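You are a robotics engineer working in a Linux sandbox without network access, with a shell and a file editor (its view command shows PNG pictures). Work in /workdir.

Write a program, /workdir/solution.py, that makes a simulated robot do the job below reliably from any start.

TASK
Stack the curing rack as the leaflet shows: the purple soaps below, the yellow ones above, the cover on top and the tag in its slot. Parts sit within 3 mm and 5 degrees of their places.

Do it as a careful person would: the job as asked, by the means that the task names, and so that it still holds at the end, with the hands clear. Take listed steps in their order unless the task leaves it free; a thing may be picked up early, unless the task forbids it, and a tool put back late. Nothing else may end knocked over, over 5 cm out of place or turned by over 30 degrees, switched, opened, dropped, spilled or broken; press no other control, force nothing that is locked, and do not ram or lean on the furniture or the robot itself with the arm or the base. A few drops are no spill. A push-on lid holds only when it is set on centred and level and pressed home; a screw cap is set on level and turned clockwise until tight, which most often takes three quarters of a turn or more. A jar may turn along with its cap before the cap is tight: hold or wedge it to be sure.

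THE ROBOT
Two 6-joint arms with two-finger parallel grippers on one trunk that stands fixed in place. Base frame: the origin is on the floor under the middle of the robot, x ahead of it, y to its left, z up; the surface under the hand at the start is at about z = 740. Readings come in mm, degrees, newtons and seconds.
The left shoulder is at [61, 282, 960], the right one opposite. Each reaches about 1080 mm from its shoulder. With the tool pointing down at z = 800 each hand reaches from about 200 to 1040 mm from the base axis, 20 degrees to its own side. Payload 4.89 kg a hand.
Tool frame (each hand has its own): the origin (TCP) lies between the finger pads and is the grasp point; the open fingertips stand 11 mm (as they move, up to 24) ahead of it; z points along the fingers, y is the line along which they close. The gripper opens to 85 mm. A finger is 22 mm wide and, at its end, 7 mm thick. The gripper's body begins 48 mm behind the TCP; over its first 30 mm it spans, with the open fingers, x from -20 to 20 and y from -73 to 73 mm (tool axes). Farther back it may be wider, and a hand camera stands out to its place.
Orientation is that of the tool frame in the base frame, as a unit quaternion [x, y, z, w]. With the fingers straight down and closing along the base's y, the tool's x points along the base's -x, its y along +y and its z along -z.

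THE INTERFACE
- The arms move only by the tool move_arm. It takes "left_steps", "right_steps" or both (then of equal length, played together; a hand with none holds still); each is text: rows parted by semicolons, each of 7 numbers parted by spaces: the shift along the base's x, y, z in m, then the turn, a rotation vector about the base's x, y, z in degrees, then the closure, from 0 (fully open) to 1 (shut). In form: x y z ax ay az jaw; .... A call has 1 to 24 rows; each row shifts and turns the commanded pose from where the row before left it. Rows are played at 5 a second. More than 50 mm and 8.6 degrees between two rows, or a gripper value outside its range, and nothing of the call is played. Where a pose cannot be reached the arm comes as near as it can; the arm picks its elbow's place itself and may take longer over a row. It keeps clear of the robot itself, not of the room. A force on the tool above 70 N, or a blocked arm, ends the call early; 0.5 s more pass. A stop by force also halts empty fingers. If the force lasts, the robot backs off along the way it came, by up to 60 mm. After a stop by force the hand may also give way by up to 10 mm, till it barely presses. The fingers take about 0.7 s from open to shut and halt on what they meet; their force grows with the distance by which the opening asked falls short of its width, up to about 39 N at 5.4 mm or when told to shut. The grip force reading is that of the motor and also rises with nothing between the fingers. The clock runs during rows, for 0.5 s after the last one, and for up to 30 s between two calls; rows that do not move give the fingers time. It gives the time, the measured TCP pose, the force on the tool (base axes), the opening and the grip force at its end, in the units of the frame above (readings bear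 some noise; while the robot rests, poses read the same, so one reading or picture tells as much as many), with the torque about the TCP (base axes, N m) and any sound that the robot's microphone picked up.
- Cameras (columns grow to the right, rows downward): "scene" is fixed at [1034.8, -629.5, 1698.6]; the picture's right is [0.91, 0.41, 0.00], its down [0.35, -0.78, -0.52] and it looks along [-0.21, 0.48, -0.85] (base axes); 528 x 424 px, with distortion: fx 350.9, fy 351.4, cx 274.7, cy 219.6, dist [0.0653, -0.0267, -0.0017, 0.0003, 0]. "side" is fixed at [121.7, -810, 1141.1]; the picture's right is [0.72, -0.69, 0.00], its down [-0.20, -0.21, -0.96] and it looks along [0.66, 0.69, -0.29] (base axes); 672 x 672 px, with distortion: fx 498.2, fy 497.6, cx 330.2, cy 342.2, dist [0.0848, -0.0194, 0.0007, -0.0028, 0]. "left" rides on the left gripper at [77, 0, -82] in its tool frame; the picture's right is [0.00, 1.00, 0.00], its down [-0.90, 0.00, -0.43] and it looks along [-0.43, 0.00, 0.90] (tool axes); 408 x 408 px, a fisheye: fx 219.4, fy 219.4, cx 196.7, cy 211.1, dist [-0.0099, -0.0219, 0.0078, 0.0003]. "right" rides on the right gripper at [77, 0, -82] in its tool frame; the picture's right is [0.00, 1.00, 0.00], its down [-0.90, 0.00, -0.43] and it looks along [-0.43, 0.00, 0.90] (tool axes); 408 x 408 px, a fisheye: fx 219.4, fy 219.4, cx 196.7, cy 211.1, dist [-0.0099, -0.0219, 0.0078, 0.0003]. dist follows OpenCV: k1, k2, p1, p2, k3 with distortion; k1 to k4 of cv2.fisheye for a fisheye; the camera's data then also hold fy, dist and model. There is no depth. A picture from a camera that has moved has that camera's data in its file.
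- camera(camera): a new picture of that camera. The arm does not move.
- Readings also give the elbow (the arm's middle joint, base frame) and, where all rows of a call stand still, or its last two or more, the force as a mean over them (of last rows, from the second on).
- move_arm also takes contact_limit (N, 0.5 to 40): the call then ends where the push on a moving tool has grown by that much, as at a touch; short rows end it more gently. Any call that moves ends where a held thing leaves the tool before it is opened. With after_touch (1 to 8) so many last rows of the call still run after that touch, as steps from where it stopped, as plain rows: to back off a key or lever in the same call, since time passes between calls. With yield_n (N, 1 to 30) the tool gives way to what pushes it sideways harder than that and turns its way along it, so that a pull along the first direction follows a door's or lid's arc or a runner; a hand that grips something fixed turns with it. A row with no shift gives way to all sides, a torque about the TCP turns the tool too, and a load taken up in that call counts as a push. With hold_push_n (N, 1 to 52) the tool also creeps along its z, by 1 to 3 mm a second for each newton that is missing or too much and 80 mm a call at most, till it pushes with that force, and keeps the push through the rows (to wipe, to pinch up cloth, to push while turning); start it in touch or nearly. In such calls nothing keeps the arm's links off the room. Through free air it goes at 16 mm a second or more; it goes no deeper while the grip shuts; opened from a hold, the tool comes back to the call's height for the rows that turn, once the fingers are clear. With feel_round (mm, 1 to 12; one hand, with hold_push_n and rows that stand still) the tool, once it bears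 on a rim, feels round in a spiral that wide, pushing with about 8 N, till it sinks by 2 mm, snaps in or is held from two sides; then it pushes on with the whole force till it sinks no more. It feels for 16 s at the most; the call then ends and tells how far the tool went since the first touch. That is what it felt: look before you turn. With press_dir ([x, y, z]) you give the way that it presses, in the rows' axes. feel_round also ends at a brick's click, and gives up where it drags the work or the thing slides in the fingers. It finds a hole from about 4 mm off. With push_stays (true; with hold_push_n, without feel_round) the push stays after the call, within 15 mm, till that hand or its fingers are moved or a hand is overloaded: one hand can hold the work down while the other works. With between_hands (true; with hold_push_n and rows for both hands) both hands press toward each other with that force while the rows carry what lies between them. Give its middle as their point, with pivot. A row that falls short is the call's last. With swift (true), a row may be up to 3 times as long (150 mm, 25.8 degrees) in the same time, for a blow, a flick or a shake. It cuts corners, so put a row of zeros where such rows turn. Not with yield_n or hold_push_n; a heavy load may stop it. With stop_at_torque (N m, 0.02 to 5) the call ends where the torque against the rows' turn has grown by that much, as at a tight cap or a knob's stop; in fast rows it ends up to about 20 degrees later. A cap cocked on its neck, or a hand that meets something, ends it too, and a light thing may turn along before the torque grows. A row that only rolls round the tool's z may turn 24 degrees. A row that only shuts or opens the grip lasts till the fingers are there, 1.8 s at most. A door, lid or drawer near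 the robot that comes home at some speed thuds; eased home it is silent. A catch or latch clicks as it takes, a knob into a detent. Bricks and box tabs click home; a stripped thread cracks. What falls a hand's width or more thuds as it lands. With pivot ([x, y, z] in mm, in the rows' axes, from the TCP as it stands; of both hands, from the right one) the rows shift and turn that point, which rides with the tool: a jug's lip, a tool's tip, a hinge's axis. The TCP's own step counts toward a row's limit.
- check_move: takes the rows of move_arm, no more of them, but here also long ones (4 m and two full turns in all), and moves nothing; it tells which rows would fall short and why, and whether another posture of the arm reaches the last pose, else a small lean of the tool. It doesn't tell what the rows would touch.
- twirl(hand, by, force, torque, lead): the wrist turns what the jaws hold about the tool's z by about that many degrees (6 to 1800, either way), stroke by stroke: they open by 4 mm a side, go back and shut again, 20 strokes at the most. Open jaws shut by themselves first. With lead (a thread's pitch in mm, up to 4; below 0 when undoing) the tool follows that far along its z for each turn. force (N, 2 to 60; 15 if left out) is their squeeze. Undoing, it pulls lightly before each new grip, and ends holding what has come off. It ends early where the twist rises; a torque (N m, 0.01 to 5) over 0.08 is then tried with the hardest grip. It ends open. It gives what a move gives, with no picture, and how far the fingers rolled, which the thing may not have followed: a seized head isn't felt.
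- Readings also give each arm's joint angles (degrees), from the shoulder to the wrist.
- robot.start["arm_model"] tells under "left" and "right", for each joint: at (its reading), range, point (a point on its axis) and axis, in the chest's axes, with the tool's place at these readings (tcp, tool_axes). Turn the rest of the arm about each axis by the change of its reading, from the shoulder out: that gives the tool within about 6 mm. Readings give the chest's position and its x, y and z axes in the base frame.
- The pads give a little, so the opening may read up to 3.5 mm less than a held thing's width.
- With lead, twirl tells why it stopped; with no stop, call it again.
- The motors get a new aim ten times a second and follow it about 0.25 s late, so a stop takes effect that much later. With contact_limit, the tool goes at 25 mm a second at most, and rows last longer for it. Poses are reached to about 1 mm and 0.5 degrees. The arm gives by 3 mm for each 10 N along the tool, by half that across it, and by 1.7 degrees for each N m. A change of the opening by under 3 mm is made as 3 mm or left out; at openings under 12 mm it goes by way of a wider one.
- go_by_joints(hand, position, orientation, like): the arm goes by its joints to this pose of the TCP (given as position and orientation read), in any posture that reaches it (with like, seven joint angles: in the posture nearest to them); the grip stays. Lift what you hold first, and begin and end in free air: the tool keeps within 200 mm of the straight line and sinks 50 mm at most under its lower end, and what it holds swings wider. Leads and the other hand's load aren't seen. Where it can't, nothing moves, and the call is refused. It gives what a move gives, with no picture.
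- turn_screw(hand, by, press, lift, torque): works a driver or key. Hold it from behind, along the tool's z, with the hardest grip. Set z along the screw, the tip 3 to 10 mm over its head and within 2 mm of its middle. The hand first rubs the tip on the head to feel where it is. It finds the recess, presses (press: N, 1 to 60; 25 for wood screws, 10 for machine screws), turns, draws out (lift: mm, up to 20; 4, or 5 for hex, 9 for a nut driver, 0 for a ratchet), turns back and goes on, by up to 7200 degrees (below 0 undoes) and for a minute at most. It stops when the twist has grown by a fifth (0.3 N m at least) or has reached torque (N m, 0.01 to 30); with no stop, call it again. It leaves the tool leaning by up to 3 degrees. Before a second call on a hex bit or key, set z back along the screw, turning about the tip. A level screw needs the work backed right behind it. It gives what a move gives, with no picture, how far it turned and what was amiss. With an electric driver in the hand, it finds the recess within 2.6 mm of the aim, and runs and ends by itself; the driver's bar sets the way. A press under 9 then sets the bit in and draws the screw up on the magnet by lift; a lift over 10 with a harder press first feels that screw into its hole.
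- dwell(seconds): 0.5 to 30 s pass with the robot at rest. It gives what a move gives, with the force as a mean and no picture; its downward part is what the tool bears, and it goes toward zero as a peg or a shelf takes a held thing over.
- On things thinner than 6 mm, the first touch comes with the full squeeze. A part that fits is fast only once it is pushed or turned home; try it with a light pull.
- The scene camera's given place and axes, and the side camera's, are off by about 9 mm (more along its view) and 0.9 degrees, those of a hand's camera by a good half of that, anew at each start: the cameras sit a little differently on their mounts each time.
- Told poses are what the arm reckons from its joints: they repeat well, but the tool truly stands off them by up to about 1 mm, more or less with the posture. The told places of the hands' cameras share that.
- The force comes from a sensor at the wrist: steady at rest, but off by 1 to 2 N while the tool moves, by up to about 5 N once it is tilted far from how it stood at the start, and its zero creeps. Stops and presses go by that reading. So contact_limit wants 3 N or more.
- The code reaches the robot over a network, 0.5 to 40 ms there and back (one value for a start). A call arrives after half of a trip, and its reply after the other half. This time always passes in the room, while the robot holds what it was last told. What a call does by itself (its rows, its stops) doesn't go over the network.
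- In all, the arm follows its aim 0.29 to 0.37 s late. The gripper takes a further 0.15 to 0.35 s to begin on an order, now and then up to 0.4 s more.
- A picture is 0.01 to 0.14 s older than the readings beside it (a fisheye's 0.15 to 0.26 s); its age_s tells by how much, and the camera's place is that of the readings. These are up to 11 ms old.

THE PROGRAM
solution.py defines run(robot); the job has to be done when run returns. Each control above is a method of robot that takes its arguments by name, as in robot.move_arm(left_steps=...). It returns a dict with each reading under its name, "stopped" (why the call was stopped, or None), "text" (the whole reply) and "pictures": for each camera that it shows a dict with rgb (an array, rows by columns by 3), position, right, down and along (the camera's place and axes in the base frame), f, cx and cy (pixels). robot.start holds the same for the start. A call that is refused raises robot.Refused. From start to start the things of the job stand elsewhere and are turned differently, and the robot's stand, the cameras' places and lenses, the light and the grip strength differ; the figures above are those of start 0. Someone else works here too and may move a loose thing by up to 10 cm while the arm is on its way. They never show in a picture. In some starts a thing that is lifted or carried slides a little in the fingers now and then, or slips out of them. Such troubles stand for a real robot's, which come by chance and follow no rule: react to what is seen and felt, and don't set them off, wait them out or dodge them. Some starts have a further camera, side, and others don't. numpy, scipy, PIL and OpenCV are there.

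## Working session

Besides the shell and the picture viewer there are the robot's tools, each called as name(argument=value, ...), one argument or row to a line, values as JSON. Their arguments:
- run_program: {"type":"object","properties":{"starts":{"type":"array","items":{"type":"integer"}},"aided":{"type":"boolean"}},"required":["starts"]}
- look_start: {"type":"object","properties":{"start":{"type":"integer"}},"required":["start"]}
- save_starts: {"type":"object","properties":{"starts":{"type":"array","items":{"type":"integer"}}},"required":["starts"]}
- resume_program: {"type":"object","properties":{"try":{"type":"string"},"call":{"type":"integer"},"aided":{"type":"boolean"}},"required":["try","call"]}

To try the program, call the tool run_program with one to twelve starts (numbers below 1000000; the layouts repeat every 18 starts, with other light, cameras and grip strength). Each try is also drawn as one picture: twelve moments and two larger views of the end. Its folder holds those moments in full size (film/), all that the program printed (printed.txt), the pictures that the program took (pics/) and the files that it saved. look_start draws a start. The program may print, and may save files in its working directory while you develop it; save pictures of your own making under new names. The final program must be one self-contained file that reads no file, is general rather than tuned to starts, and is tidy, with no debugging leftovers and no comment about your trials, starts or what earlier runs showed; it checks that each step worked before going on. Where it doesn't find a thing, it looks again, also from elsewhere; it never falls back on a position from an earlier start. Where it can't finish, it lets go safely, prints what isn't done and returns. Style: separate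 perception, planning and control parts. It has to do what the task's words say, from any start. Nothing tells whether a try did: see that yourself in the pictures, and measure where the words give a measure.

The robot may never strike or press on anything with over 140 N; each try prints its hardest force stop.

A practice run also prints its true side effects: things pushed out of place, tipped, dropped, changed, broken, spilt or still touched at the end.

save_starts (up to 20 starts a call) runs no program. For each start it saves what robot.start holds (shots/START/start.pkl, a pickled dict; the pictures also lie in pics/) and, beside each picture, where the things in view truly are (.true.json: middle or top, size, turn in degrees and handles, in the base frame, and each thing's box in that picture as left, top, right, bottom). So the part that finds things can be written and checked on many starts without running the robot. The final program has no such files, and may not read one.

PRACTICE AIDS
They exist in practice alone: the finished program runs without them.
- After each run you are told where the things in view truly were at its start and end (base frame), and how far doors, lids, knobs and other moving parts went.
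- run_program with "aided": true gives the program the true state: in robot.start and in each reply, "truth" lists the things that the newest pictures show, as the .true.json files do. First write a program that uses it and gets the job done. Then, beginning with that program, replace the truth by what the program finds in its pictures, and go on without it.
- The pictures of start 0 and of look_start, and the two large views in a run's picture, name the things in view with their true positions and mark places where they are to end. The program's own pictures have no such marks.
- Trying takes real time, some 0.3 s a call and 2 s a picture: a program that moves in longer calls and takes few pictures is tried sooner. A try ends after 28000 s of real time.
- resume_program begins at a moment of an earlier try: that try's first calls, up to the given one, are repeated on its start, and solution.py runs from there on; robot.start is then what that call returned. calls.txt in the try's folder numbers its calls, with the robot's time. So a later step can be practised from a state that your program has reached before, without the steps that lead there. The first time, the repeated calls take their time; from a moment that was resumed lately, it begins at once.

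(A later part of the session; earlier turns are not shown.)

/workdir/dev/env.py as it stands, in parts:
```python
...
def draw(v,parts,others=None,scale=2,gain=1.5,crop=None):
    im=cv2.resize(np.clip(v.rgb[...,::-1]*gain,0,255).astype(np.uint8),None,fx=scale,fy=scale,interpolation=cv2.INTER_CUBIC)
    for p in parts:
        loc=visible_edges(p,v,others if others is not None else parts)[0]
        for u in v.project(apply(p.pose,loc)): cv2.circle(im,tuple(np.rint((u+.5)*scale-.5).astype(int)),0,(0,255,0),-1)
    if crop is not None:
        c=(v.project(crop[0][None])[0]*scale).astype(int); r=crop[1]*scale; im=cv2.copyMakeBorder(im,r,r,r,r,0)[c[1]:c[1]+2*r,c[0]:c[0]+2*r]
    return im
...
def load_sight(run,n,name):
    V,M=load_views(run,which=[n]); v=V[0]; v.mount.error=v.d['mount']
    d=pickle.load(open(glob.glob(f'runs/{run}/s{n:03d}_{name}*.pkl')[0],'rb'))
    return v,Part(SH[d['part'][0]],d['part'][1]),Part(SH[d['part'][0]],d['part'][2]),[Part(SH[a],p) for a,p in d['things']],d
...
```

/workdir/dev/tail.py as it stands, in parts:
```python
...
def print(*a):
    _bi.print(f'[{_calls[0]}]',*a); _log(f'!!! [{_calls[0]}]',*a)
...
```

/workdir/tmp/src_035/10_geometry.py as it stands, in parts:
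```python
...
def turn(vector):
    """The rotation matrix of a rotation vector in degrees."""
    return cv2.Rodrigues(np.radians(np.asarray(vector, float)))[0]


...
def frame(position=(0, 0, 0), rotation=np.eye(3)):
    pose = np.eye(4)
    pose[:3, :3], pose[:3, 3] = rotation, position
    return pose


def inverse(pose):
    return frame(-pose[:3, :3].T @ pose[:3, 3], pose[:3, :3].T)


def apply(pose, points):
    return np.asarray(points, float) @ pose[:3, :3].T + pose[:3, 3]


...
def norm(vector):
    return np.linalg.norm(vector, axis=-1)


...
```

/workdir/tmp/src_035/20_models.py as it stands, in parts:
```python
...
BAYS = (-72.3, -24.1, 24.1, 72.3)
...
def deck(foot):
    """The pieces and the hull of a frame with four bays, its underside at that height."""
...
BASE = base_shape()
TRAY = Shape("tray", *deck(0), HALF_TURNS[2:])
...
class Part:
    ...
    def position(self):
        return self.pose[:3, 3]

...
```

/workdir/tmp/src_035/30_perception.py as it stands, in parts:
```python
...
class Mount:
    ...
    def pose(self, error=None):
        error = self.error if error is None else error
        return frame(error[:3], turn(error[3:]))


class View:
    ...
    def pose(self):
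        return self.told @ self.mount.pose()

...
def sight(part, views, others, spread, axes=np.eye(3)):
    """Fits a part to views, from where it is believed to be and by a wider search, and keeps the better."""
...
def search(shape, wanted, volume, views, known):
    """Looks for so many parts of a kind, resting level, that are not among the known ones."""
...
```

run_program(
  starts=[209,210,211,212,213,214,215,216,217],
)

```text
start 209: the program ran to its end; ended at 1695 s after 643 calls; force stops 0; side effects: none; picture: runs/036_start209/film.png
truly, at the start (base frame, mm): curing rack base middle [854.0, 35.0, 766.0], turned -90.0 degrees; fresh lavender soap middle [797.0, 241.0, 762.0], turned 178.0 degrees; rack post middle [730.0, 130.0, 795.0], turned -90.0 degrees; fresh lavender soap middle [705.0, 394.0, 762.0], turned 163.0 degrees; rack post middle [730.0, 185.0, 795.0], turned -90.0 degrees; fresh lavender soap middle [805.0, 363.0, 762.0], turned 178.0 degrees; rack post middle [730.0, 240.0, 795.0], turned -90.0 degrees; fresh lavender soap middle [820.0, 461.0, 762.0], turned 104.0 degrees; rack post middle [730.0, 295.0, 795.0], turned -90.0 degrees; fresh lemongrass soap middle [706.0, -316.0, 762.0], turned 173.0 degrees; rack post middle [730.0, -60.0, 795.0], turned -90.0 degrees; fresh lemongrass soap middle [754.0, -384.0, 762.0], turned -92.0 degrees; rack post middle [730.0, -115.0, 795.0], turned -90.0 degrees; fresh lemongrass soap middle [818.0, -265.0, 778.0], turned -89.0 degrees; rack post middle [730.0, -170.0, 795.0], turned -90.0 degrees; fresh lemongrass soap middle [685.0, -73.0, 761.0], turned -180.0 degrees
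truly, at the end (base frame, mm): curing rack base middle [854.0, 35.0, 766.0], turned -90.0 degrees; fresh lavender soap middle [855.0, 11.0, 800.0], turned 90.0 degrees; rack post middle [801.0, 153.0, 818.0], turned -75.0 degrees; fresh lavender soap middle [855.0, -37.0, 800.0], turned 90.0 degrees; rack post middle [909.0, 153.0, 818.0], turned -120.0 degrees; fresh lavender soap middle [856.0, 59.0, 800.0], turned 90.0 degrees; rack post middle [801.0, 152.0, 912.0], turned -76.0 degrees; fresh lavender soap middle [856.0, 106.0, 800.0], turned 90.0 degrees; rack post middle [909.0, 152.0, 912.0], turned -106.0 degrees; fresh lemongrass soap middle [855.0, 10.0, 894.0], turned -90.0 degrees; rack post middle [801.0, -84.0, 818.0], turned -106.0 degrees; fresh lemongrass soap middle [855.0, 58.0, 894.0], turned -90.0 degrees; rack post middle [909.0, -84.0, 818.0], turned -61.0 degrees; fresh lemongrass soap middle [854.0, -38.0, 894.0], turned -90.0 degrees; rack post middle [802.0, -84.0, 912.0], turned -106.0 degrees; fresh lemongrass soap middle [855.0, 107.0, 894.0], turned -90.0 degrees
[118] Trouble: the base is not where it was.
[643] The rack is stacked.

start 210: the program ran to its end; ended at 1443 s after 571 calls; force stops 0; side effects: none; picture: runs/036_start210/film.png
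truly, at the start (base frame, mm): curing rack base middle [804.0, -51.0, 766.0], turned -91.0 degrees; fresh lavender soap middle [779.0, 173.0, 762.0], turned 176.0 degrees; rack post middle [680.0, 46.0, 795.0], turned -91.0 degrees; fresh lavender soap middle [638.0, 306.0, 761.0], turned 179.0 degrees; rack post middle [681.0, 101.0, 795.0], turned -91.0 degrees; fresh lavender soap middle [771.0, 250.0, 778.0], turned -90.0 degrees; rack post middle [682.0, 156.0, 795.0], turned -91.0 degrees; fresh lavender soap middle [780.0, 333.0, 762.0], turned 176.0 degrees; rack post middle [682.0, 211.0, 795.0], turned -91.0 degrees; fresh lemongrass soap middle [765.0, -230.0, 778.0], turned -88.0 degrees; rack post middle [678.0, -144.0, 795.0], turned -91.0 degrees; fresh lemongrass soap middle [665.0, -442.0, 762.0], turned -174.0 degrees; rack post middle [678.0, -199.0, 795.0], turned -91.0 degrees; fresh lemongrass soap middle [703.0, -358.0, 762.0], turned 176.0 degrees; rack post middle [677.0, -254.0, 795.0], turned -91.0 degrees; fresh lemongrass soap middle [776.0, -473.0, 762.0], turned -82.0 degrees
truly, at the end (base frame, mm): curing rack base middle [804.0, -51.0, 766.0], turned -91.0 degrees; fresh lavender soap middle [805.0, -74.0, 800.0], turned 89.0 degrees; rack post middle [752.0, 67.0, 818.0], turned -94.0 degrees; fresh lavender soap middle [805.0, -26.0, 800.0], turned 89.0 degrees; rack post middle [860.0, 66.0, 818.0], turned -120.0 degrees; fresh lavender soap middle [806.0, 21.0, 800.0], turned -90.0 degrees; rack post middle [753.0, 67.0, 912.0], turned -75.0 degrees; fresh lavender soap middle [804.0, -123.0, 800.0], turned 89.0 degrees; rack post middle [861.0, 66.0, 912.0], turned -106.0 degrees; fresh lemongrass soap middle [805.0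, -124.0, 894.0], turned -91.0 degrees; rack post middle [749.0, -168.0, 818.0], turned -106.0 degrees; fresh lemongrass soap middle [805.0, 20.0, 894.0], turned -91.0 degrees; rack post middle [857.0, -170.0, 818.0], turned -106.0 degrees; fresh lemongrass soap middle [806.0, -28.0, 894.0], turned -91.0 degrees; rack post middle [750.0, -169.0, 912.0], turned -81.0 degrees; fresh lemongrass soap middle [806.0, -76.0, 894.0], turned -90.0 degrees
[430] Trouble: the post slipped out of the fingers.
[571] The rack is stacked.

start 211: the program ran to its end; ended at 1631 s after 637 calls; force stops 0; side effects: none; picture: runs/036_start211/film.png
truly, at the start (base frame, mm): curing rack base middle [809.0, 33.0, 766.0], turned -89.0 degrees; fresh lavender soap middle [654.0, 385.0, 762.0], turned -178.0 degrees; rack post middle [682.0, 125.0, 795.0], turned -89.0 degrees; fresh lavender soap middle [753.0, 211.0, 762.0], turned 172.0 degrees; rack post middle [681.0, 180.0, 795.0], turned -89.0 degrees; fresh lavender soap middle [763.0, 362.0, 762.0], turned 172.0 degrees; rack post middle [680.0, 235.0, 795.0], turned -89.0 degrees; fresh lavender soap middle [763.0, 461.0, 762.0], turned 91.0 degrees; rack post middle [678.0, 290.0, 795.0], turned -89.0 degrees; fresh lemongrass soap middle [777.0, -148.0, 778.0], turned -86.0 degrees; rack post middle [687.0, -65.0, 795.0], turned -89.0 degrees; fresh lemongrass soap middle [643.0, -257.0, 760.0], turned -179.0 degrees; rack post middle [688.0, -120.0, 795.0], turned -89.0 degrees; fresh lemongrass soap middle [773.0, -248.0, 762.0], turned 172.0 degrees; rack post middle [690.0, -175.0, 795.0], turned -89.0 degrees; fresh lemongrass soap middle [795.0, -362.0, 762.0], turned -76.0 degrees
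truly, at the end (base frame, mm): curing rack base middle [809.0, 33.0, 766.0], turned -89.0 degrees; fresh lavender soap middle [810.0, 57.0, 800.0], turned 91.0 degrees; rack post middle [753.0, 149.0, 818.0], turned -74.0 degrees; fresh lavender soap middle [809.0, 106.0, 800.0], turned 91.0 degrees; rack post middle [861.0, 152.0, 818.0], turned -74.0 degrees; fresh lavender soap middle [812.0, -40.0, 800.0], turned -89.0 degrees; rack post middle [754.0, 149.0, 912.0], turned -104.0 degrees; fresh lavender soap middle [810.0, 9.0, 800.0], turned 90.0 degrees; rack post middle [862.0, 151.0, 912.0], turned -115.0 degrees; fresh lemongrass soap middle [812.0, -39.0, 894.0], turned -89.0 degrees; rack post middle [758.0, -86.0, 818.0], turned -89.0 degrees; fresh lemongrass soap middle [809.0, 56.0, 894.0], turned 92.0 degrees; rack post middle [867.0, -84.0, 818.0], turned -59.0 degrees; fresh lemongrass soap middle [808.0, 104.0, 894.0], turned -89.0 degrees; rack post middle [759.0, -87.0, 912.0], turned -104.0 degrees; fresh lemongrass soap middle [811.0, 8.0, 894.0], turned -89.0 degrees
[375] Trouble: the tray is not where it was.
[637] The rack is stacked.

start 212: the program ran to its end; ended at 1340 s after 526 calls; force stops 0; side effects: none; picture: runs/036_start212/film.png
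truly, at the start (base frame, mm): curing rack base middle [761.0, -17.0, 766.0], turned -90.0 degrees; fresh lavender soap middle [725.0, 163.0, 778.0], turned -87.0 degrees; rack post middle [637.0, 79.0, 795.0], turned -90.0 degrees; fresh lavender soap middle [725.0, 223.0, 778.0], turned -92.0 degrees; rack post middle [637.0, 134.0, 795.0], turned -90.0 degrees; fresh lavender soap middle [725.0, 283.0, 778.0], turned -89.0 degrees; rack post middle [637.0, 189.0, 795.0], turned -90.0 degrees; fresh lavender soap middle [726.0, 343.0, 778.0], turned -93.0 degrees; rack post middle [637.0, 244.0, 795.0], turned -90.0 degrees; fresh lemongrass soap middle [689.0, -454.0, 761.0], turned -90.0 degrees; rack post middle [636.0, -111.0, 795.0], turned -90.0 degrees; fresh lemongrass soap middle [718.0, -204.0, 762.0], turned -177.0 degrees; rack post middle [636.0, -166.0, 795.0], turned -90.0 degrees; fresh lemongrass soap middle [723.0, -317.0, 778.0], turned -89.0 degrees; rack post middle [636.0, -221.0, 795.0], turned -90.0 degrees; fresh lemongrass soap middle [627.0, -356.0, 762.0], turned 156.0 degrees
truly, at the end (base frame, mm): curing rack base middle [761.0, -17.0, 766.0], turned -90.0 degrees; fresh lavender soap middle [761.0, 56.0, 800.0], turned -90.0 degrees; rack post middle [707.0, 102.0, 818.0], turned -91.0 degrees; fresh lavender soap middle [762.0, -41.0, 800.0], turned -90.0 degrees; rack post middle [816.0, 101.0, 818.0], turned -74.0 degrees; fresh lavender soap middle [761.0, 7.0, 800.0], turned -90.0 degrees; rack post middle [707.0, 102.0, 912.0], turned -105.0 degrees; fresh lavender soap middle [761.0, -88.0, 800.0], turned -91.0 degrees; rack post middle [815.0, 101.0, 912.0], turned -105.0 degrees; fresh lemongrass soap middle [760.0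, 8.0, 894.0], turned -90.0 degrees; rack post middle [707.0, -134.0, 818.0], turned -89.0 degrees; fresh lemongrass soap middle [759.0, -42.0, 894.0], turned -90.0 degrees; rack post middle [815.0, -135.0, 818.0], turned -105.0 degrees; fresh lemongrass soap middle [760.0, -88.0, 894.0], turned -90.0 degrees; rack post middle [706.0, -134.0, 912.0], turned -106.0 degrees; fresh lemongrass soap middle [759.0, 56.0, 894.0], turned -90.0 degrees
[526] The rack is stacked.

start 213: the program ran to its end; ended at 1340 s after 529 calls; force stops 0; side effects: none; picture: runs/036_start213/film.png
truly, at the start (base frame, mm): curing rack base middle [804.0, 35.0, 766.0], turned -90.0 degrees; fresh lavender soap middle [768.0, 215.0, 778.0], turned -87.0 degrees; rack post middle [680.0, 130.0, 795.0], turned -90.0 degrees; fresh lavender soap middle [768.0, 275.0, 778.0], turned -92.0 degrees; rack post middle [680.0, 185.0, 795.0], turned -90.0 degrees; fresh lavender soap middle [768.0, 335.0, 778.0], turned -89.0 degrees; rack post middle [680.0, 240.0, 795.0], turned -90.0 degrees; fresh lavender soap middle [751.0, 448.0, 762.0], turned 99.0 degrees; rack post middle [680.0, 295.0, 795.0], turned -90.0 degrees; fresh lemongrass soap middle [673.0, -303.0, 762.0], turned 78.0 degrees; rack post middle [680.0, -60.0, 795.0], turned -90.0 degrees; fresh lemongrass soap middle [750.0, -146.0, 762.0], turned -180.0 degrees; rack post middle [680.0, -115.0, 795.0], turned -90.0 degrees; fresh lemongrass soap middle [768.0, -265.0, 778.0], turned -89.0 degrees; rack post middle [680.0, -170.0, 795.0], turned -90.0 degrees; fresh lemongrass soap middle [768.0, -325.0, 778.0], turned -93.0 degrees
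truly, at the end (base frame, mm): curing rack base middle [804.0, 35.0, 766.0], turned -90.0 degrees; fresh lavender soap middle [805.0, 107.0, 800.0], turned -90.0 degrees; rack post middle [751.0, 153.0, 818.0], turned -76.0 degrees; fresh lavender soap middle [805.0, 12.0, 800.0], turned -90.0 degrees; rack post middle [859.0, 153.0, 818.0], turned -75.0 degrees; fresh lavender soap middle [804.0, 60.0, 800.0], turned -90.0 degrees; rack post middle [752.0, 153.0, 912.0], turned -76.0 degrees; fresh lavender soap middle [806.0, -36.0, 800.0], turned 90.0 degrees; rack post middle [859.0, 153.0, 912.0], turned -106.0 degrees; fresh lemongrass soap middle [805.0, 108.0, 894.0], turned -90.0 degrees; rack post middle [751.0, -83.0, 818.0], turned -90.0 degrees; fresh lemongrass soap middle [804.0, 11.0, 894.0], turned -90.0 degrees; rack post middle [859.0, -83.0, 818.0], turned -105.0 degrees; fresh lemongrass soap middle [805.0, -36.0, 894.0], turned -90.0 degrees; rack post middle [750.0, -83.0, 912.0], turned -106.0 degrees; fresh lemongrass soap middle [805.0, 60.0, 894.0], turned -90.0 degrees
[529] The rack is stacked.

start 214: the program ran to its end; ended at 1392 s after 541 calls; force stops 0; side effects: none; picture: runs/036_start214/film.png
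truly, at the start (base frame, mm): curing rack base middle [754.0, 35.0, 766.0], turned -90.0 degrees; fresh lavender soap middle [673.0, 303.0, 762.0], turned 172.0 degrees; rack post middle [630.0, 130.0, 795.0], turned -90.0 degrees; fresh lavender soap middle [689.0, 451.0, 762.0], turned 90.0 degrees; rack post middle [630.0, 185.0, 795.0], turned -90.0 degrees; fresh lavender soap middle [760.0, 298.0, 762.0], turned 172.0 degrees; rack post middle [630.0, 240.0, 795.0], turned -90.0 degrees; fresh lavender soap middle [701.0, 387.0, 762.0], turned 172.0 degrees; rack post middle [630.0, 295.0, 795.0], turned -90.0 degrees; fresh lemongrass soap middle [616.0, -293.0, 762.0], turned 167.0 degrees; rack post middle [630.0, -60.0, 795.0], turned -90.0 degrees; fresh lemongrass soap middle [699.0, -253.0, 762.0], turned 172.0 degrees; rack post middle [630.0, -115.0, 795.0], turned -90.0 degrees; fresh lemongrass soap middle [738.0, -142.0, 762.0], turned 172.0 degrees; rack post middle [630.0, -170.0, 795.0], turned -90.0 degrees; fresh lemongrass soap middle [687.0, -407.0, 760.0], turned -90.0 degrees
truly, at the end (base frame, mm): curing rack base middle [754.0, 35.0, 766.0], turned -90.0 degrees; fresh lavender soap middle [755.0, 11.0, 800.0], turned 90.0 degrees; rack post middle [701.0, 152.0, 818.0], turned -91.0 degrees; fresh lavender soap middle [754.0, 59.0, 800.0], turned 90.0 degrees; rack post middle [809.0, 152.0, 818.0], turned -75.0 degrees; fresh lavender soap middle [755.0, 106.0, 800.0], turned 90.0 degrees; rack post middle [700.0, 152.0, 912.0], turned -75.0 degrees; fresh lavender soap middle [754.0, -37.0, 800.0], turned 90.0 degrees; rack post middle [809.0, 153.0, 912.0], turned -105.0 degrees; fresh lemongrass soap middle [755.0, 107.0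, 894.0], turned 90.0 degrees; rack post middle [701.0, -83.0, 818.0], turned -90.0 degrees; fresh lemongrass soap middle [756.0, -38.0, 894.0], turned -90.0 degrees; rack post middle [809.0, -83.0, 818.0], turned -105.0 degrees; fresh lemongrass soap middle [755.0, 58.0, 894.0], turned -90.0 degrees; rack post middle [701.0, -83.0, 912.0], turned -90.0 degrees; fresh lemongrass soap middle [756.0, 10.0, 894.0], turned -90.0 degrees
[541] The rack is stacked.

start 215: the program ran to its end; ended at 1776 s after 682 calls; force stops 0; side effects: none; picture: runs/036_start215/film.png
truly, at the start (base frame, mm): curing rack base middle [754.0, -65.0, 766.0], turned -90.0 degrees; fresh lavender soap middle [581.0, 49.0, 760.0], turned -180.0 degrees; rack post middle [630.0, 30.0, 795.0], turned -90.0 degrees; fresh lavender soap middle [618.0, 304.0, 762.0], turned -177.0 degrees; rack post middle [630.0, 85.0, 795.0], turned -90.0 degrees; fresh lavender soap middle [718.0, 235.0, 778.0], turned -89.0 degrees; rack post middle [630.0, 140.0, 795.0], turned -90.0 degrees; fresh lavender soap middle [706.0, 330.0, 762.0], turned 122.0 degrees; rack post middle [630.0, 195.0, 795.0], turned -90.0 degrees; fresh lemongrass soap middle [736.0, -500.0, 761.0], turned -90.0 degrees; rack post middle [630.0, -160.0, 795.0], turned -90.0 degrees; fresh lemongrass soap middle [718.0, -305.0, 778.0], turned -92.0 degrees; rack post middle [630.0, -215.0, 795.0], turned -90.0 degrees; fresh lemongrass soap middle [726.0, -362.0, 762.0], turned -176.0 degrees; rack post middle [630.0, -270.0, 795.0], turned -90.0 degrees; fresh lemongrass soap middle [619.0, -421.0, 762.0], turned 177.0 degrees
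truly, at the end (base frame, mm): curing rack base middle [754.0, -65.0, 766.0], turned -90.0 degrees; fresh lavender soap middle [755.0, -41.0, 800.0], turned -90.0 degrees; rack post middle [700.0, 52.0, 818.0], turned -93.0 degrees; fresh lavender soap middle [754.0, -89.0, 800.0], turned 90.0 degrees; rack post middle [808.0, 52.0, 818.0], turned -75.0 degrees; fresh lavender soap middle [756.0, 7.0, 800.0], turned -90.0 degrees; rack post middle [700.0, 52.0, 912.0], turned -90.0 degrees; fresh lavender soap middle [755.0, -137.0, 800.0], turned 90.0 degrees; rack post middle [808.0, 52.0, 912.0], turned 82.0 degrees; fresh lemongrass soap middle [754.0, 5.0, 894.0], turned -90.0 degrees; rack post middle [701.0, -184.0, 818.0], turned -103.0 degrees; fresh lemongrass soap middle [754.0, -139.0, 894.0], turned -90.0 degrees; rack post middle [809.0, -184.0, 818.0], turned -102.0 degrees; fresh lemongrass soap middle [754.0, -91.0, 894.0], turned 90.0 degrees; rack post middle [701.0, -185.0, 912.0], turned -105.0 degrees; fresh lemongrass soap middle [754.0, -43.0, 894.0], turned -90.0 degrees
[419] Trouble: the yellow soap does not go in.
[570] Trouble: the post slipped out of the fingers.
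[682] The rack is stacked.

start 216: the program ran to its end; ended at 1330 s after 530 calls; force stops 0; side effects: none; picture: runs/036_start216/film.png
truly, at the start (base frame, mm): curing rack base middle [796.0, -60.0, 766.0], turned -91.0 degrees; fresh lavender soap middle [771.0, 176.0, 762.0], turned -179.0 degrees; rack post middle [673.0, 37.0, 795.0], turned -91.0 degrees; fresh lavender soap middle [628.0, 297.0, 760.0], turned 179.0 degrees; rack post middle [674.0, 92.0, 795.0], turned -91.0 degrees; fresh lavender soap middle [765.0, 240.0, 778.0], turned -90.0 degrees; rack post middle [675.0, 147.0, 795.0], turned -91.0 degrees; fresh lavender soap middle [766.0, 300.0, 778.0], turned -94.0 degrees; rack post middle [676.0, 202.0, 795.0], turned -91.0 degrees; fresh lemongrass soap middle [808.0, -392.0, 762.0], turned -179.0 degrees; rack post middle [670.0, -153.0, 795.0], turned -91.0 degrees; fresh lemongrass soap middle [756.0, -300.0, 778.0], turned -93.0 degrees; rack post middle [669.0, -208.0, 795.0], turned -91.0 degrees; fresh lemongrass soap middle [662.0, -463.0, 762.0], turned 178.0 degrees; rack post middle [668.0, -263.0, 795.0], turned -91.0 degrees; fresh lemongrass soap middle [760.0, -482.0, 762.0], turned -95.0 degrees
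truly, at the end (base frame, mm): curing rack base middle [796.0, -60.0, 766.0], turned -91.0 degrees; fresh lavender soap middle [796.0, -84.0, 800.0], turned 89.0 degrees; rack post middle [745.0, 59.0, 818.0], turned -91.0 degrees; fresh lavender soap middle [795.0, -133.0, 800.0], turned 89.0 degrees; rack post middle [852.0, 57.0, 818.0], turned -91.0 degrees; fresh lavender soap middle [797.0, -35.0, 800.0], turned -91.0 degrees; rack post middle [744.0, 59.0, 912.0], turned -94.0 degrees; fresh lavender soap middle [798.0, 13.0, 800.0], turned -91.0 degrees; rack post middle [853.0, 57.0, 912.0], turned -106.0 degrees; fresh lemongrass soap middle [795.0, -84.0, 894.0], turned -91.0 degrees; rack post middle [740.0, -177.0, 818.0], turned -107.0 degrees; fresh lemongrass soap middle [795.0, -132.0, 894.0], turned -91.0 degrees; rack post middle [848.0, -179.0, 818.0], turned -106.0 degrees; fresh lemongrass soap middle [797.0, 12.0, 894.0], turned -91.0 degrees; rack post middle [740.0, -177.0, 912.0], turned -106.0 degrees; fresh lemongrass soap middle [796.0, -36.0, 894.0], turned -92.0 degrees
[530] The rack is stacked.

start 217: the program ran to its end; ended at 1417 s after 550 calls; force stops 0; side effects: none; picture: runs/036_start217/film.png
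truly, at the start (base frame, mm): curing rack base middle [854.0, -65.0, 766.0], turned -90.0 degrees; fresh lavender soap middle [796.0, 137.0, 762.0], turned 179.0 degrees; rack post middle [730.0, 30.0, 795.0], turned -90.0 degrees; fresh lavender soap middle [701.0, 280.0, 762.0], turned 159.0 degrees; rack post middle [730.0, 85.0, 795.0], turned -90.0 degrees; fresh lavender soap middle [818.0, 235.0, 778.0], turned -89.0 degrees; rack post middle [730.0, 140.0, 795.0], turned -90.0 degrees; fresh lavender soap middle [819.0, 325.0, 762.0], turned 140.0 degrees; rack post middle [730.0, 195.0, 795.0], turned -90.0 degrees; fresh lemongrass soap middle [818.0, -245.0, 778.0], turned -87.0 degrees; rack post middle [730.0, -160.0, 795.0], turned -90.0 degrees; fresh lemongrass soap middle [720.0, -440.0, 762.0], turned 169.0 degrees; rack post middle [730.0, -215.0, 795.0], turned -90.0 degrees; fresh lemongrass soap middle [818.0, -365.0, 778.0], turned -89.0 degrees; rack post middle [730.0, -270.0, 795.0], turned -90.0 degrees; fresh lemongrass soap middle [801.0, -313.0, 762.0], turned 179.0 degrees
truly, at the end (base frame, mm): curing rack base middle [854.0, -65.0, 766.0], turned -90.0 degrees; fresh lavender soap middle [855.0, -41.0, 800.0], turned 90.0 degrees; rack post middle [801.0, 53.0, 818.0], turned -76.0 degrees; fresh lavender soap middle [855.0, -137.0, 800.0], turned -90.0 degrees; rack post middle [909.0, 54.0, 818.0], turned -120.0 degrees; fresh lavender soap middle [855.0, 7.0, 800.0], turned -90.0 degrees; rack post middle [801.0, 53.0, 912.0], turned -75.0 degrees; fresh lavender soap middle [855.0, -88.0, 800.0], turned 90.0 degrees; rack post middle [908.0, 53.0, 912.0], turned -91.0 degrees; fresh lemongrass soap middle [855.0,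 -89.0, 894.0], turned -90.0 degrees; rack post middle [801.0, -183.0, 818.0], turned -106.0 degrees; fresh lemongrass soap middle [856.0, 7.0, 894.0], turned -90.0 degrees; rack post middle [910.0, -183.0, 818.0], turned -76.0 degrees; fresh lemongrass soap middle [855.0, -137.0, 894.0], turned -90.0 degrees; rack post middle [802.0, -183.0, 912.0], turned -106.0 degrees; fresh lemongrass soap middle [855.0, -42.0, 894.0], turned -90.0 degrees
[550] The rack is stacked.
```

```bash
cd /workdir && cat dev/env.py | head -60; for s in 209 211; do grep -B6 -A1 '!!! .*Trouble' runs/036_start$s/log.txt | grep -v review | sed -E 's/ +/ /g' | cut -c1-140; echo; done; grep -B42 'does not go in' runs/036_start215/log.txt | grep -v review | sed -E 's/ +/ /g' | cut -c1-120 | grep -v "^ v.. yellow"
```

```text
import sys,time,glob,pickle,json
sys.path.insert(0,'dev')
for f in sorted(glob.glob('src/*.py')): exec(compile(open(f).read(),f,'exec'))
import geo0 as g
np.set_printoptions(suppress=True,precision=2,linewidth=170)
def start(n): return pickle.load(open(f'shots/{n}/start.pkl','rb'))
def truth(n):
    out={}
    for f in glob.glob(f'shots/{n}/pics/*.true.json'):
        for t in json.load(open(f))['things']: out[(t['name'],tuple(t['centre']))]=t
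    return list(out.values())
def toolpose(s,h): return frame(s[h+'_position'],Rotation.from_quat(s[h+'_orientation']).as_matrix())
def start_views(s):
    out={}
    for c,p in s['pictures'].items():
        v=View(p,Mount(),toolpose(s,c) if c in HANDS else None); v.rgb=p['rgb']; out[c]=v
    return out
def kit_frame(n):
    T=truth(n); P=np.array([t['centre'] for t in T if t['name']=='rack post'])
    d=np.linalg.svd(P[:,:2]-P[:,:2].mean(0))[2][0]; d=d*np.sign(d[1]); yaw=heading(d)-90
    b=[t for t in T if 'base' in t['name']][0]['centre']
    R=turn(yaw*Z); L=(P-b)@R; y0=L[:,1].max()-260 if np.sum(L[:,1]>0)==4 else L[:,1].min()+260
    return frame(np.array([b[0],b[1],749])+R@[L[:,0].mean()+124,y0,0],R)
def load_views(run,mounts=None,which=None):
    mounts=mounts or {h:Mount() for h in HANDS}; out=[]
    for f in sorted(glob.glob(f'runs/{run}/v*.pkl')):
        n=int(f[-7:-4])
        if which is not None and n not in which: continue
        d=pickle.load(open(f,'rb')); v=View(d['picture'],mounts[d['hand']],d['tool'],d['opening']); v.rgb=d['picture']['rgb']; v.hand=d['hand']; v.n=n; v.d=d; out.append(v)
    return out,mounts
def draw(v,parts,others=None,scale=2,gain=1.5,crop=None):
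    im=cv2.resize(np.clip(v.rgb[...,::-1]*gain,0,255).astype(np.uint8),None,fx=scale,fy=scale,interpolation=cv2.INTER_CUBIC)
    for p in parts:
        loc=visible_edges(p,v,others if others is not None else parts)[0]
        for u in v.project(apply(p.pose,loc)): cv2.circle(im,tuple(np.rint((u+.5)*scale-.5).astype(int)),0,(0,255,0),-1)
    if crop is not None:
        c=(v.project(crop[0][None])[0]*scale).astype(int); r=crop[1]*scale; im=cv2.copyMakeBorder(im,r,r,r,r,0)[c[1]:c[1]+2*r,c[0]:c[0]+2*r]
    return im
def compare(n,parts):
    errs=[]
    for t in truth(n%18):
        sh={'curing rack base':BASE,'rack post':POST,'fresh lavender soap':PURPLE_SOAP,'fresh lemongrass soap':YELLOW_SOAP}.get(t['name'])
        if sh is None: continue
        c=[p for p in parts if p.shape is sh]
        if not c: errs.append((sh.name,None)); continue
        mid=lambda p: apply(p.pose,(-1,0,17)) if sh is BASE else p.position
        p=min(c,key=lambda p:norm(mid(p)-t['centre'])); errs.append((sh.name,mid(p)-t['centre']))
    return errs
def found(n):
    d=pickle.load(open(f'tmp/found{n}.pkl','rb')); M={h:Mount() for h in HANDS}
    for h in HANDS: M[h].error=d['mounts'][h]
    S={s.name:s for s in KIT}
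    return d['mat'],[Part(S[a],p) for a,p in d['parts']],M
SH={s.name:s for s in (*KIT,TAG_HOLDER,POST_HOLDER)}
def load_sight(run,n,name):
    V,M=load_views(run,which=[n]); v=V[0]; v.mount.error=v.d['mount']
    d=pickle.load(open(glob.glob(f'runs/{run}/s{n:03d}_{name}*.pkl')[0],'rb'))
    return v,Part(SH[d['part'][0]],d['part'][1]),Part(SH[d['part'][0]],d['part'][2]),[Part(SH[a],p) for a,p in d['things']],d
def load_bench(path):
    d=pickle.load(open(path,'rb')); b=Bench(d['mat']); seats={s.name:s for ss in STEPS for s in ss}
 v33 purple soap: e0.81 c0.68 n181 [ 0.37 -0.74 0.05] [-0.73 -0.05 0.13]
move [105] t448 purple soap [705. 393. 762.] purple soap 1 left 80.0 [ 0.5 -0.29 -0.82] [ 0. -0.82 -0.57] cpu2
 v34 purple soap: e0.88 c0.98 n197 [ 0.21 0.44 -0.07] [-0.01 -0.01 -0.1 ]
 v35 purple soap: e0.89 c0.98 n197 [ 0.07 0.09 -0.01] [ 0.01 -0. -0.18]
 v36 hand purple soap: e0.91 c0.89 n156 
 v36 base: e0.50 c0.50 n305 [-0.81 -0.16 0.01] [-0. -0. -0.09]
!!! [118] Trouble: the base is not where it was.
 hand left [855.2 -27.4 897.7] [-0. -0.81 -0.58] [-1. 0.01 0. ] 80.0 purple soap

 v91 yellow soap: e0.53 c0.84 n197 [-0.51 -0.25 -0.21] [-0.01 0. 0.57]
 v91 yellow soap: e0.75 c0.84 n197 [0.15 0.11 0.21] [0.28 1.66 0.05]
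 v92 hand yellow soap: e0.93 c0.78 n97 
 v92 tray: e0.50 c0.72 n414 [-0.58 -0.75 0.02] [-0. -0. 0.]
 v93 hand yellow soap: e0.92 c0.78 n97 
 v93 tray: e0.51 c0.59 n310 [-0.08 -0.35 0.03] [-0. 0. -0.09]
!!! [375] Trouble: the tray is not where it was.
 hand left [810.8 11.1 915.2] [ 0.02 -0.71 -0.7 ] [-1. -0.02 -0. ] 79.9 yellow soap

 lower [0. 0. 0.] True at [0.57 0.93 0.71] [-0.4 0.7 1.2] w 80.0
move [333] t1257 yellow soap [ 726. -363. 762.] None right 80.0 [ 0.32 0.63 -0.71] [ 0. 0.71 -0.71] cpu10
 v89 hand yellow soap: e0.90 c0.82 n103 SLID [ 2.18 -0. 0.68] [-0. 0.01 -0. ]
move [351] t1326 yellow soap [897. -65. 778.] yellow soap 2 right 80.0 [ 0. 0.26 -0.97] [ 0. 0.26 -0.97] cpu2
 v92 hand yellow soap: e0.79 c0.86 n145 SLID [1.52 0. 1.24] [-0. 0.07 -0. ]
 v92 tray: e0.80 c0.93 n348 [-0.04 1.22 0.01] [-0. 0. 0.09]
 v93 hand yellow soap: e0.91 c0.76 n79 SLID [-3.92 -0. -6.85] [-0. 0.11 -0. ]
 v93 tray: e0.97 c0.92 n200 [ 0.12 -0.09 -0.04] [ 0. 0. -0.01]
 lower [0. 0. 0.] False at [0.33 0.51 8.97] [-0.6 0.7 0.8] w 80.0
 v94 hand yellow soap: e0.92 c0.80 n73 
 v94 tray: e0.97 c0.92 n201 [ 0.02 -0.18 -0.11] [0. 0. 0.]
 lower [0. 0. 0.] False at [-0.09 0.5 8.99] [-0.9 2. 1.1] w 80.0
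 lower [ 0. -2.5 -0. ] False at [-0.19 -1.71 9.39] [0.2 1.3 0.6] w 80.0
 lower [-0. 2.5 0. ] False at [0.41 1.8 9.18] [ 0. -0.9 0.6] w 80.0
 v95 hand yellow soap: e0.60 c0.82 n73 
 v95 tray: e0.96 c0.90 n202 [ 0.07 -0.56 -0.05] [ 0. 0. -0.01]
 lower [0. 0. 0.] False at [0.54 0.16 9.14] [0.1 1.6 1.1] w 80.0
 lower [ 0. -5. -0.] False at [ 0.94 -4.24 10.14] [1.2 0.9 0.7] w 80.0
 lower [-0. 5. 0.] False at [0.24 3.66 9.23] [-1. -0.9 -0.1] w 80.0
 lower [4. 0. 0.] False at [4.14 0.56 9.74] [-1.7 1.6 0.7] w 80.0
 lower [ 4. -2.5 0. ] False at [ 3.44 -2.04 9.73] [-0.4 1.3 1.1] w 80.0
 lower [4. 2.5 0. ] False at [3.44 2.56 9.33] [-1.3 0.1 0.3] w 80.0
 lower [-4. -0. -0.] False at [-2.85 0.46 9.53] [1.4 1.3 0.5] w 80.0
 lower [-4. -2.5 -0. ] False at [-3.27 -1.24 9.63] [1. 1.7 1. ] w 80.0
 lower [-4. 2.5 -0. ] False at [-3.65 2.46 9.43] [2. 0.6 0.6] w 80.0
!!! [419] Trouble: the yellow soap does not go in.
```

```bash
cd /workdir && cat dev/show.py; cat > dev/t56.py <<'E'
exec(open('dev/env.py').read())
ims=[]
for run,n,name in (('036_start209',36,'base'),('036_start211',93,'tray'),('036_start215',92,'hand'),('036_start215',93,'hand')):
    v,a,b,others,d=load_sight(run,n,name)
    ims.append(draw(v,[b],others+[b],scale=2,gain=1.3)[100:716,100:716])
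cv2.imwrite('tmp/a.png',np.vstack([np.hstack(ims[:2]),np.hstack(ims[2:])]))
E
python3 dev/t56.py
```

```text
# show.py scale radius run:n:name ...   (red = prior, green = fitted)
exec(open('dev/env.py').read())
sc=float(sys.argv[1]); r=int(sys.argv[2]); ims=[]
for a in sys.argv[3:]:
    run,n,name=a.split(':'); v,p0,p1,oth,d=load_sight(run,int(n),name)
    g_=min(2.5,130/np.median(v.rgb.max(2)))
    im=cv2.resize(np.clip(v.rgb[...,::-1]*g_,0,255).astype(np.uint8),None,fx=sc,fy=sc,interpolation=cv2.INTER_CUBIC)
    for p,col in ((p0,(0,0,255)),(p1,(0,255,0))):
        loc=visible_edges(p,v,oth)[0]
        for u in v.project(apply(p.pose,loc)): cv2.circle(im,tuple(np.rint((u+.5)*sc-.5).astype(int)),int(sc>=3),col,-1)
    if r:
        c=(v.project(p1.position[None])[0]*sc).astype(int); R=int(r*sc); im=cv2.copyMakeBorder(im,R,R,R,R,0)[c[1]:c[1]+2*R,c[0]:c[0]+2*R].copy()
    cv2.putText(im,a[4:],(4,14),0,.45,(0,255,255),1); ims.append(im)
cv2.imwrite('tmp/a.png',g.sheet(ims,min(len(ims),max(1,1400//ims[0].shape[1]))))
```

View /workdir/tmp/a.png

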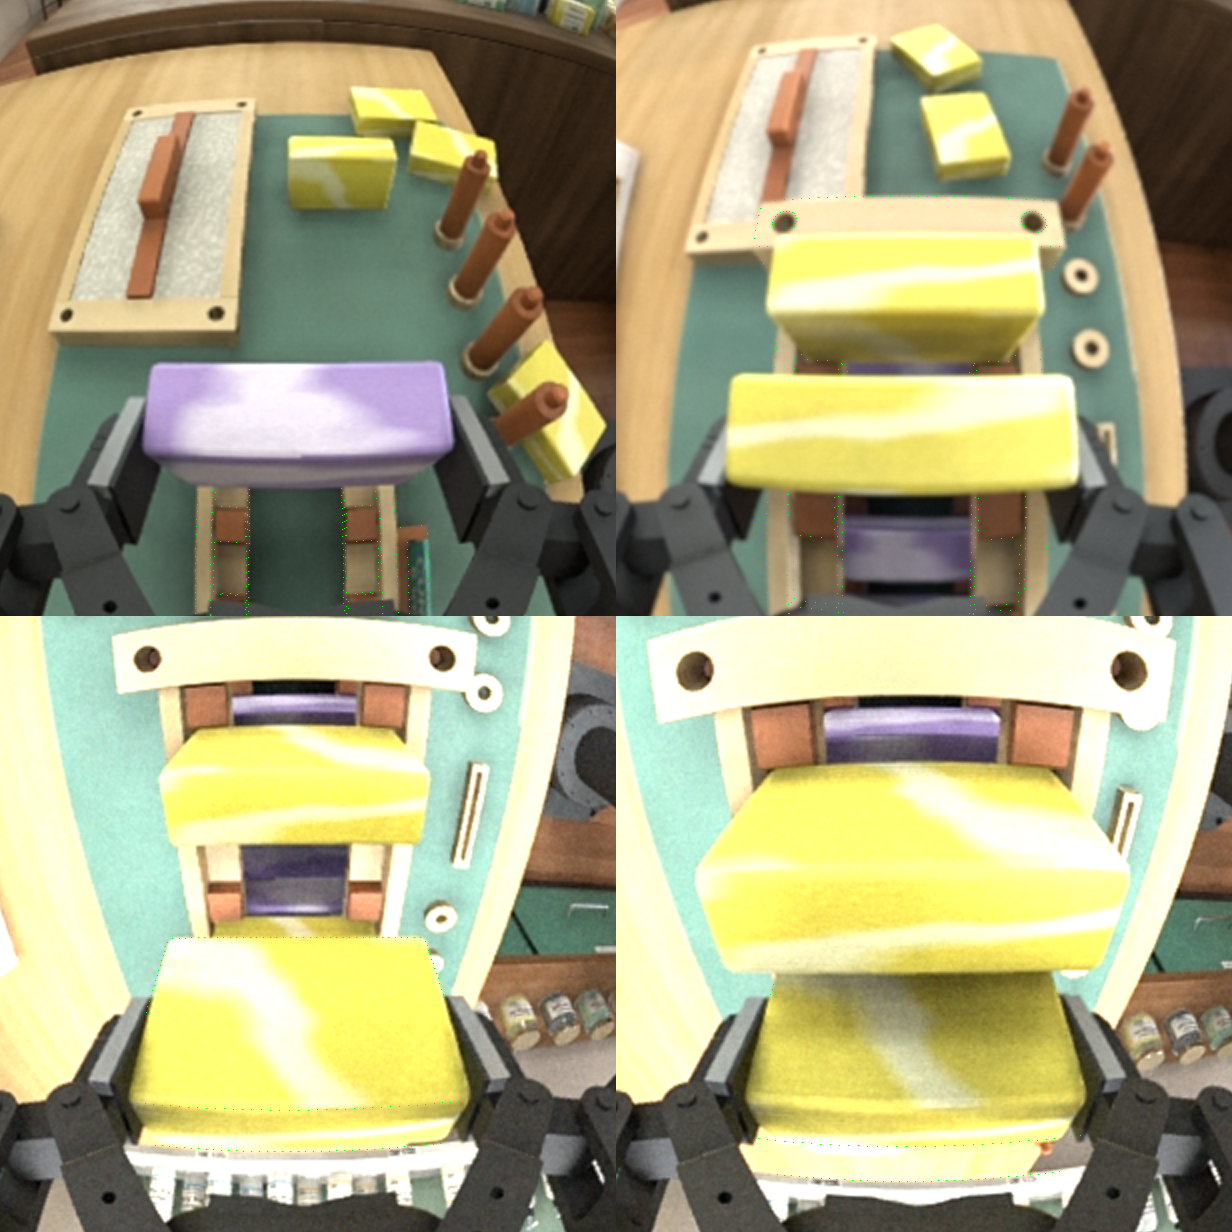

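```bash
cd /workdir && cat > dev/truth_soaps.py <<'E'
# start: (base x,y,turn), purple, yellow, lower posts (as listed), upper posts
T={'035_start200':((588,474,-45),[(538,526),(640,422),(572,490),(606,457)],[(606,457),(640,423),(572,491),(538,525)],[(468,520),(633,352),(710,428),(544,595)]),
'035_start201':((854,-65,-90),[(856,-89),(855,8),(855,-40),(855,-137)],[(854,-138),(854,7),(854,-90),(855,-42)],[(801,53),(909,53),(801,-183),(909,-183)]),
'035_start202':((738,-21,-82),[(750,-92),(728,51),(743,-44),(736,3)],[(741,-45),(735,3),(749,-91),(729,51)],[(668,89),(776,104),(702,-145),(809,-129)]),
'035_start203':((854,-65,-90),[(856,-42),(856,-89),(856,6),(856,-138)],[(856,-137),(856,7),(856,-88),(857,-41)],[(801,53),(909,53),(801,-183),(909,-184)]),
'035_start204':((856,-16,-92),[(860,57),(858,9),(857,-39),(855,-89)],[(857,-41),(855,-89),(861,55),(858,8)],[(806,103),(914,100),(799,-133),(906,-136)]),
'035_start205':((754,35,-90),[(756,60),(755,11),(754,108),(755,-37)],[(756,60),(755,109),(756,12),(757,-37)],[(701,154),(809,154),(701,-82),(809,-82)]),
'035_start206':((804,-15,-90),[(804,8),(804,-39),(805,57),(804,-88)],[(805,56),(804,-40),(804,7),(804,-89)],[(751,102),(859,102),(751,-134),(859,-134)]),
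'035_start207':((838,-28,-90),[(838,-51),(839,-3),(837,-100),(838,45)],[(838,-52),(837,-100),(837,-4),(837,43)],[(785,91),(894,90),(783,-145),(891,-146)]),
'035_start208':((804,35,-90),[(805,58),(806,10),(805,107),(805,-38)],[(804,-38),(804,10),(804,106),(803,58)],[(859,152),(751,152),(751,-84),(859,-84)]),
'036_start209':((854,35,-90),[(855,11),(855,-37),(856,59),(856,106)],[(855,10),(855,58),(854,-38),(855,107)],[(801,153),(909,153),(801,-84),(909,-84)]),
'036_start210':((804,-51,-91),[(805,-74),(805,-26),(806,21),(804,-123)],[(805,-124),(805,20),(806,-28),(806,-76)],[(752,67),(860,66),(749,-168),(857,-170)]),
'036_start211':((809,33,-89),[(810,57),(809,106),(812,-40),(810,9)],[(812,-39),(809,56),(808,104),(811,8)],[(753,149),(861,152),(758,-86),(867,-84)]),
'036_start212':((761,-17,-90),[(761,56),(762,-41),(761,7),(761,-88)],[(760,8),(759,-42),(760,-88),(759,56)],[(707,102),(816,101),(707,-134),(815,-135)]),
'036_start213':((804,35,-90),[(805,107),(805,12),(804,60),(806,-36)],[(805,108),(804,11),(805,-36),(805,60)],[(751,153),(859,153),(751,-83),(859,-83)]),
'036_start214':((754,35,-90),[(755,11),(754,59),(755,106),(754,-37)],[(755,107),(756,-38),(755,58),(756,10)],[(701,152),(809,152),(701,-83),(809,-83)]),
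'036_start215':((754,-65,-90),[(755,-41),(754,-89),(756,7),(755,-137)],[(754,5),(754,-139),(754,-91),(754,-43)],[(700,52),(808,52),(701,-184),(809,-184)]),
'036_start216':((796,-60,-91),[(796,-84),(795,-133),(797,-35),(798,13)],[(795,-84),(795,-132),(797,12),(796,-36)],[(745,59),(852,57),(740,-177),(848,-179)]),
'036_start217':((854,-65,-90),[(855,-41),(855,-137),(855,7),(855,-88)],[(855,-89),(856,7),(855,-137),(855,-42)],[(801,53),(909,54),(801,-183),(910,-183)])}
def true_base(run):
    (x,y,t),P,Yl,posts=T[run]; posts=np.array(posts,float); c=posts.mean(0); R=turn((t+90)*Z)[:2,:2]; L=(posts-c)@R; N=np.sign(L)*(54,118)
    a=np.degrees(np.sum(N[:,0]*L[:,1]-N[:,1]*L[:,0])/np.sum(N*N)); R=turn((t+90+a)*Z)
    c=0.5*c+0.5*(np.array([x,y])+R[:2,0]); return frame((*c,749),R)
E
cat > dev/t57.py <<'E'
exec(open('dev/env.py').read()); exec(open('dev/truth_soaps.py').read())
import re
rows=[]
for run in T:
    B=true_base(run); lines=open(f'runs/{run}/log.txt').read().split('\n'); out=[]
    for i,l in enumerate(lines):
        if l.startswith('move'): mv=l
        m=re.match(r' +v(\d+) (purple|yellow) soap:',l)
        if m and 'lower' in lines[i-1] and 'True' in lines[i-1]:
            n=int(m[1]); v,a,b,others,d=load_sight(run,n,m[2]); deck=[p for p in others if p.shape is (BASE if m[2]=='purple' else TRAY)][0]
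            S=np.array(T[run][1 if m[2]=='purple' else 2],float); t=S[norm(S-a.position[:2]).argmin()]
            loc=apply(inverse(B),(*t,0))[:2]; err=loc-(0,min(BAYS,key=lambda y:abs(y-loc[1])))
            sd=sight(deck,[v],others+[b],(2.5,2.5,0.5,0.05,0.05,1)); ss=sight(a,[v],others,(2,2,0.5,0.5,0.5,1.5))
            place=sd.pose@inverse(deck.pose)@a.pose
            R=B[:3,:3]; w=re.search(r'(left|right) ([\d.]+)',mv)
            rows.append((run,n,m[2],w[1],float(w[2]),err,(R.T@(b.position-a.position))[:2],(R.T@(ss.pose[:3,3]-place[:3,3]))[:2],sd.edges,ss.edges,(R.T@(a.position-(*t,0)))[:2],(R.T@(ss.pose[:3,3]-(*t,0)))[:2],(R.T@(deck.position-B[:3,3]))[:2],(R.T@(sd.pose[:3,3]-B[:3,3]))[:2]))
pickle.dump(rows,open('tmp/acc.pkl','wb'))
A=lambda k,f=lambda r:True: np.array([r[k] for r in rows if f(r)])
for name,f in (('purple',lambda r:r[2]=='purple'),('yellow',lambda r:r[2]=='yellow'),('w26',lambda r:r[4]==26),('w80',lambda r:r[4]==80),('w58',lambda r:r[4]==58)):
    if len(A(5,f)): print(name,len(A(5,f)),'true err',A(5,f).mean(0),A(5,f).std(0),'| minus seen',(A(5,f)-A(6,f)).std(0),'| minus relative',(A(5,f)-A(7,f)).mean(0),(A(5,f)-A(7,f)).std(0),'| deck belief-true',A(12,f).std(0),'deck after',A(13,f).std(0))
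for r in rows:
    if norm(r[5])>1.7: print(r[0][4:],*r[1:5],'true',r[5].round(1),'seen',r[6].round(1),'rel',r[7].round(1),'deck',r[12].round(1),r[13].round(1),'aim-true',r[10].round(1))
E
python3 dev/t57.py
```

```text
purple 72 true err [0.08 0.17] [0.67 0.63] | minus seen [0.51 0.57] | minus relative [0.19 0.25] [0.49 0.6 ] | deck belief-true [0.55 0.56] deck after [0.57 0.56]
yellow 72 true err [-0.21 -0.33] [1.05 0.71] | minus seen [0.63 0.59] | minus relative [-0.08 -0.24] [0.67 0.57] | deck belief-true [1.03 1.17] deck after [1.04 1.21]
w26 53 true err [-0.07  0.14] [0.66 0.68] | minus seen [0.55 0.45] | minus relative [0.09 0.08] [0.56 0.45] | deck belief-true [0.73 0.79] deck after [0.73 0.81]
w80 91 true err [-0.06 -0.21] [1.   0.71] | minus seen [0.61 0.73] | minus relative [ 0.04 -0.03] [0.62 0.72] | deck belief-true [0.88 0.99] deck after [0.9  1.04]
start203 95 yellow right 80.0 true [2. 0.] seen [0.8 0.1] rel [ 0.9 -0.2] deck [ 1.6 -0. ] [ 1.6 -0.1] aim-true [-0.4 -0. ]
start204 47 purple left 80.0 true [1.1 1.4] seen [0.3 0. ] rel [0.5 1. ] deck [0.9 0.5] [ 0.8 -0.7] aim-true [-0.2 -0.9]
start204 101 yellow right 80.0 true [ 2.2 -0.9] seen [ 0.8 -0.4] rel [ 0.9 -0.5] deck [ 0.9 -1.3] [ 0.9 -1.3] aim-true [-1.  -0.4]
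start205 87 yellow right 80.0 true [ 2.  -0.2] seen [ 0.8 -0.2] rel [ 1.1 -0. ] deck [0.8 1.3] [0.7 1.2] aim-true [-1.1  1.5]
start206 89 yellow right 80.0 true [-1.  -1.6] seen [-0.7  0.3] rel [-0.9  0.3] deck [-1.3 -1.6] [-1.  -1.8] aim-true [-0.3 -0. ]
start207 100 yellow right 80.0 true [-1.9 -0.4] seen [-1.2 -0.6] rel [-1.2 -0.1] deck [-1.4  0.8] [-1.4 -0.3] aim-true [0.5 1.2]
start207 105 yellow right 80.0 true [-2.4 -1.6] seen [-1.1 -0.8] rel [-1.2 -1.2] deck [-2.3  0. ] [-2.3  0.3] aim-true [0.1 1.6]
start208 100 yellow right 80.0 true [-2.  -0.6] seen [-1.  -0.2] rel [-1.1 -0. ] deck [-1.5 -2.8] [-1.5 -3. ] aim-true [ 0.5 -2.2]
start210 102 yellow right 80.0 true [ 1.6 -0.8] seen [ 1.1 -0.1] rel [ 1.  -0.3] deck [ 0.7 -1.3] [ 0.8 -1.4] aim-true [-0.9 -0.6]
start212 83 yellow right 26.0 true [-1.4  1. ] seen [-0.1  0.6] rel [-0.6  0.8] deck [-2.1  1.2] [-1.8  1.2] aim-true [-0.7  0.2]
start212 88 yellow right 80.0 true [-2.9  0.4] seen [-1.2  0.1] rel [-0.8  0.1] deck [-2.1  0.4] [-2.4  0.4] aim-true [ 0.7 -0. ]
start212 93 yellow right 80.0 true [-1.7  0.6] seen [-0.8  0.6] rel [-0.6  0.4] deck [-2.3  0.2] [-2.5  0.3] aim-true [-0.6 -0.5]
start212 101 yellow right 80.0 true [-2.5 -1.2] seen [-1.3 -0.4] rel [-1.2 -0.5] deck [-2.   0.4] [-2.2  0.2] aim-true [0.5 1.6]
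start215 86 yellow right 80.0 true [-0.7 -1.6] seen [-0. -0.] rel [0.2 0.1] deck [-0.1 -2.4] [-0.1 -2.3] aim-true [ 0.7 -0.8]
start215 123 yellow right 26.0 true [-0.5 -1.8] seen [-0.3 -0.6] rel [ 0.8 -1.1] deck [-1.1 -1.6] [-1.1 -1.3] aim-true [-0.2  0.2]
```

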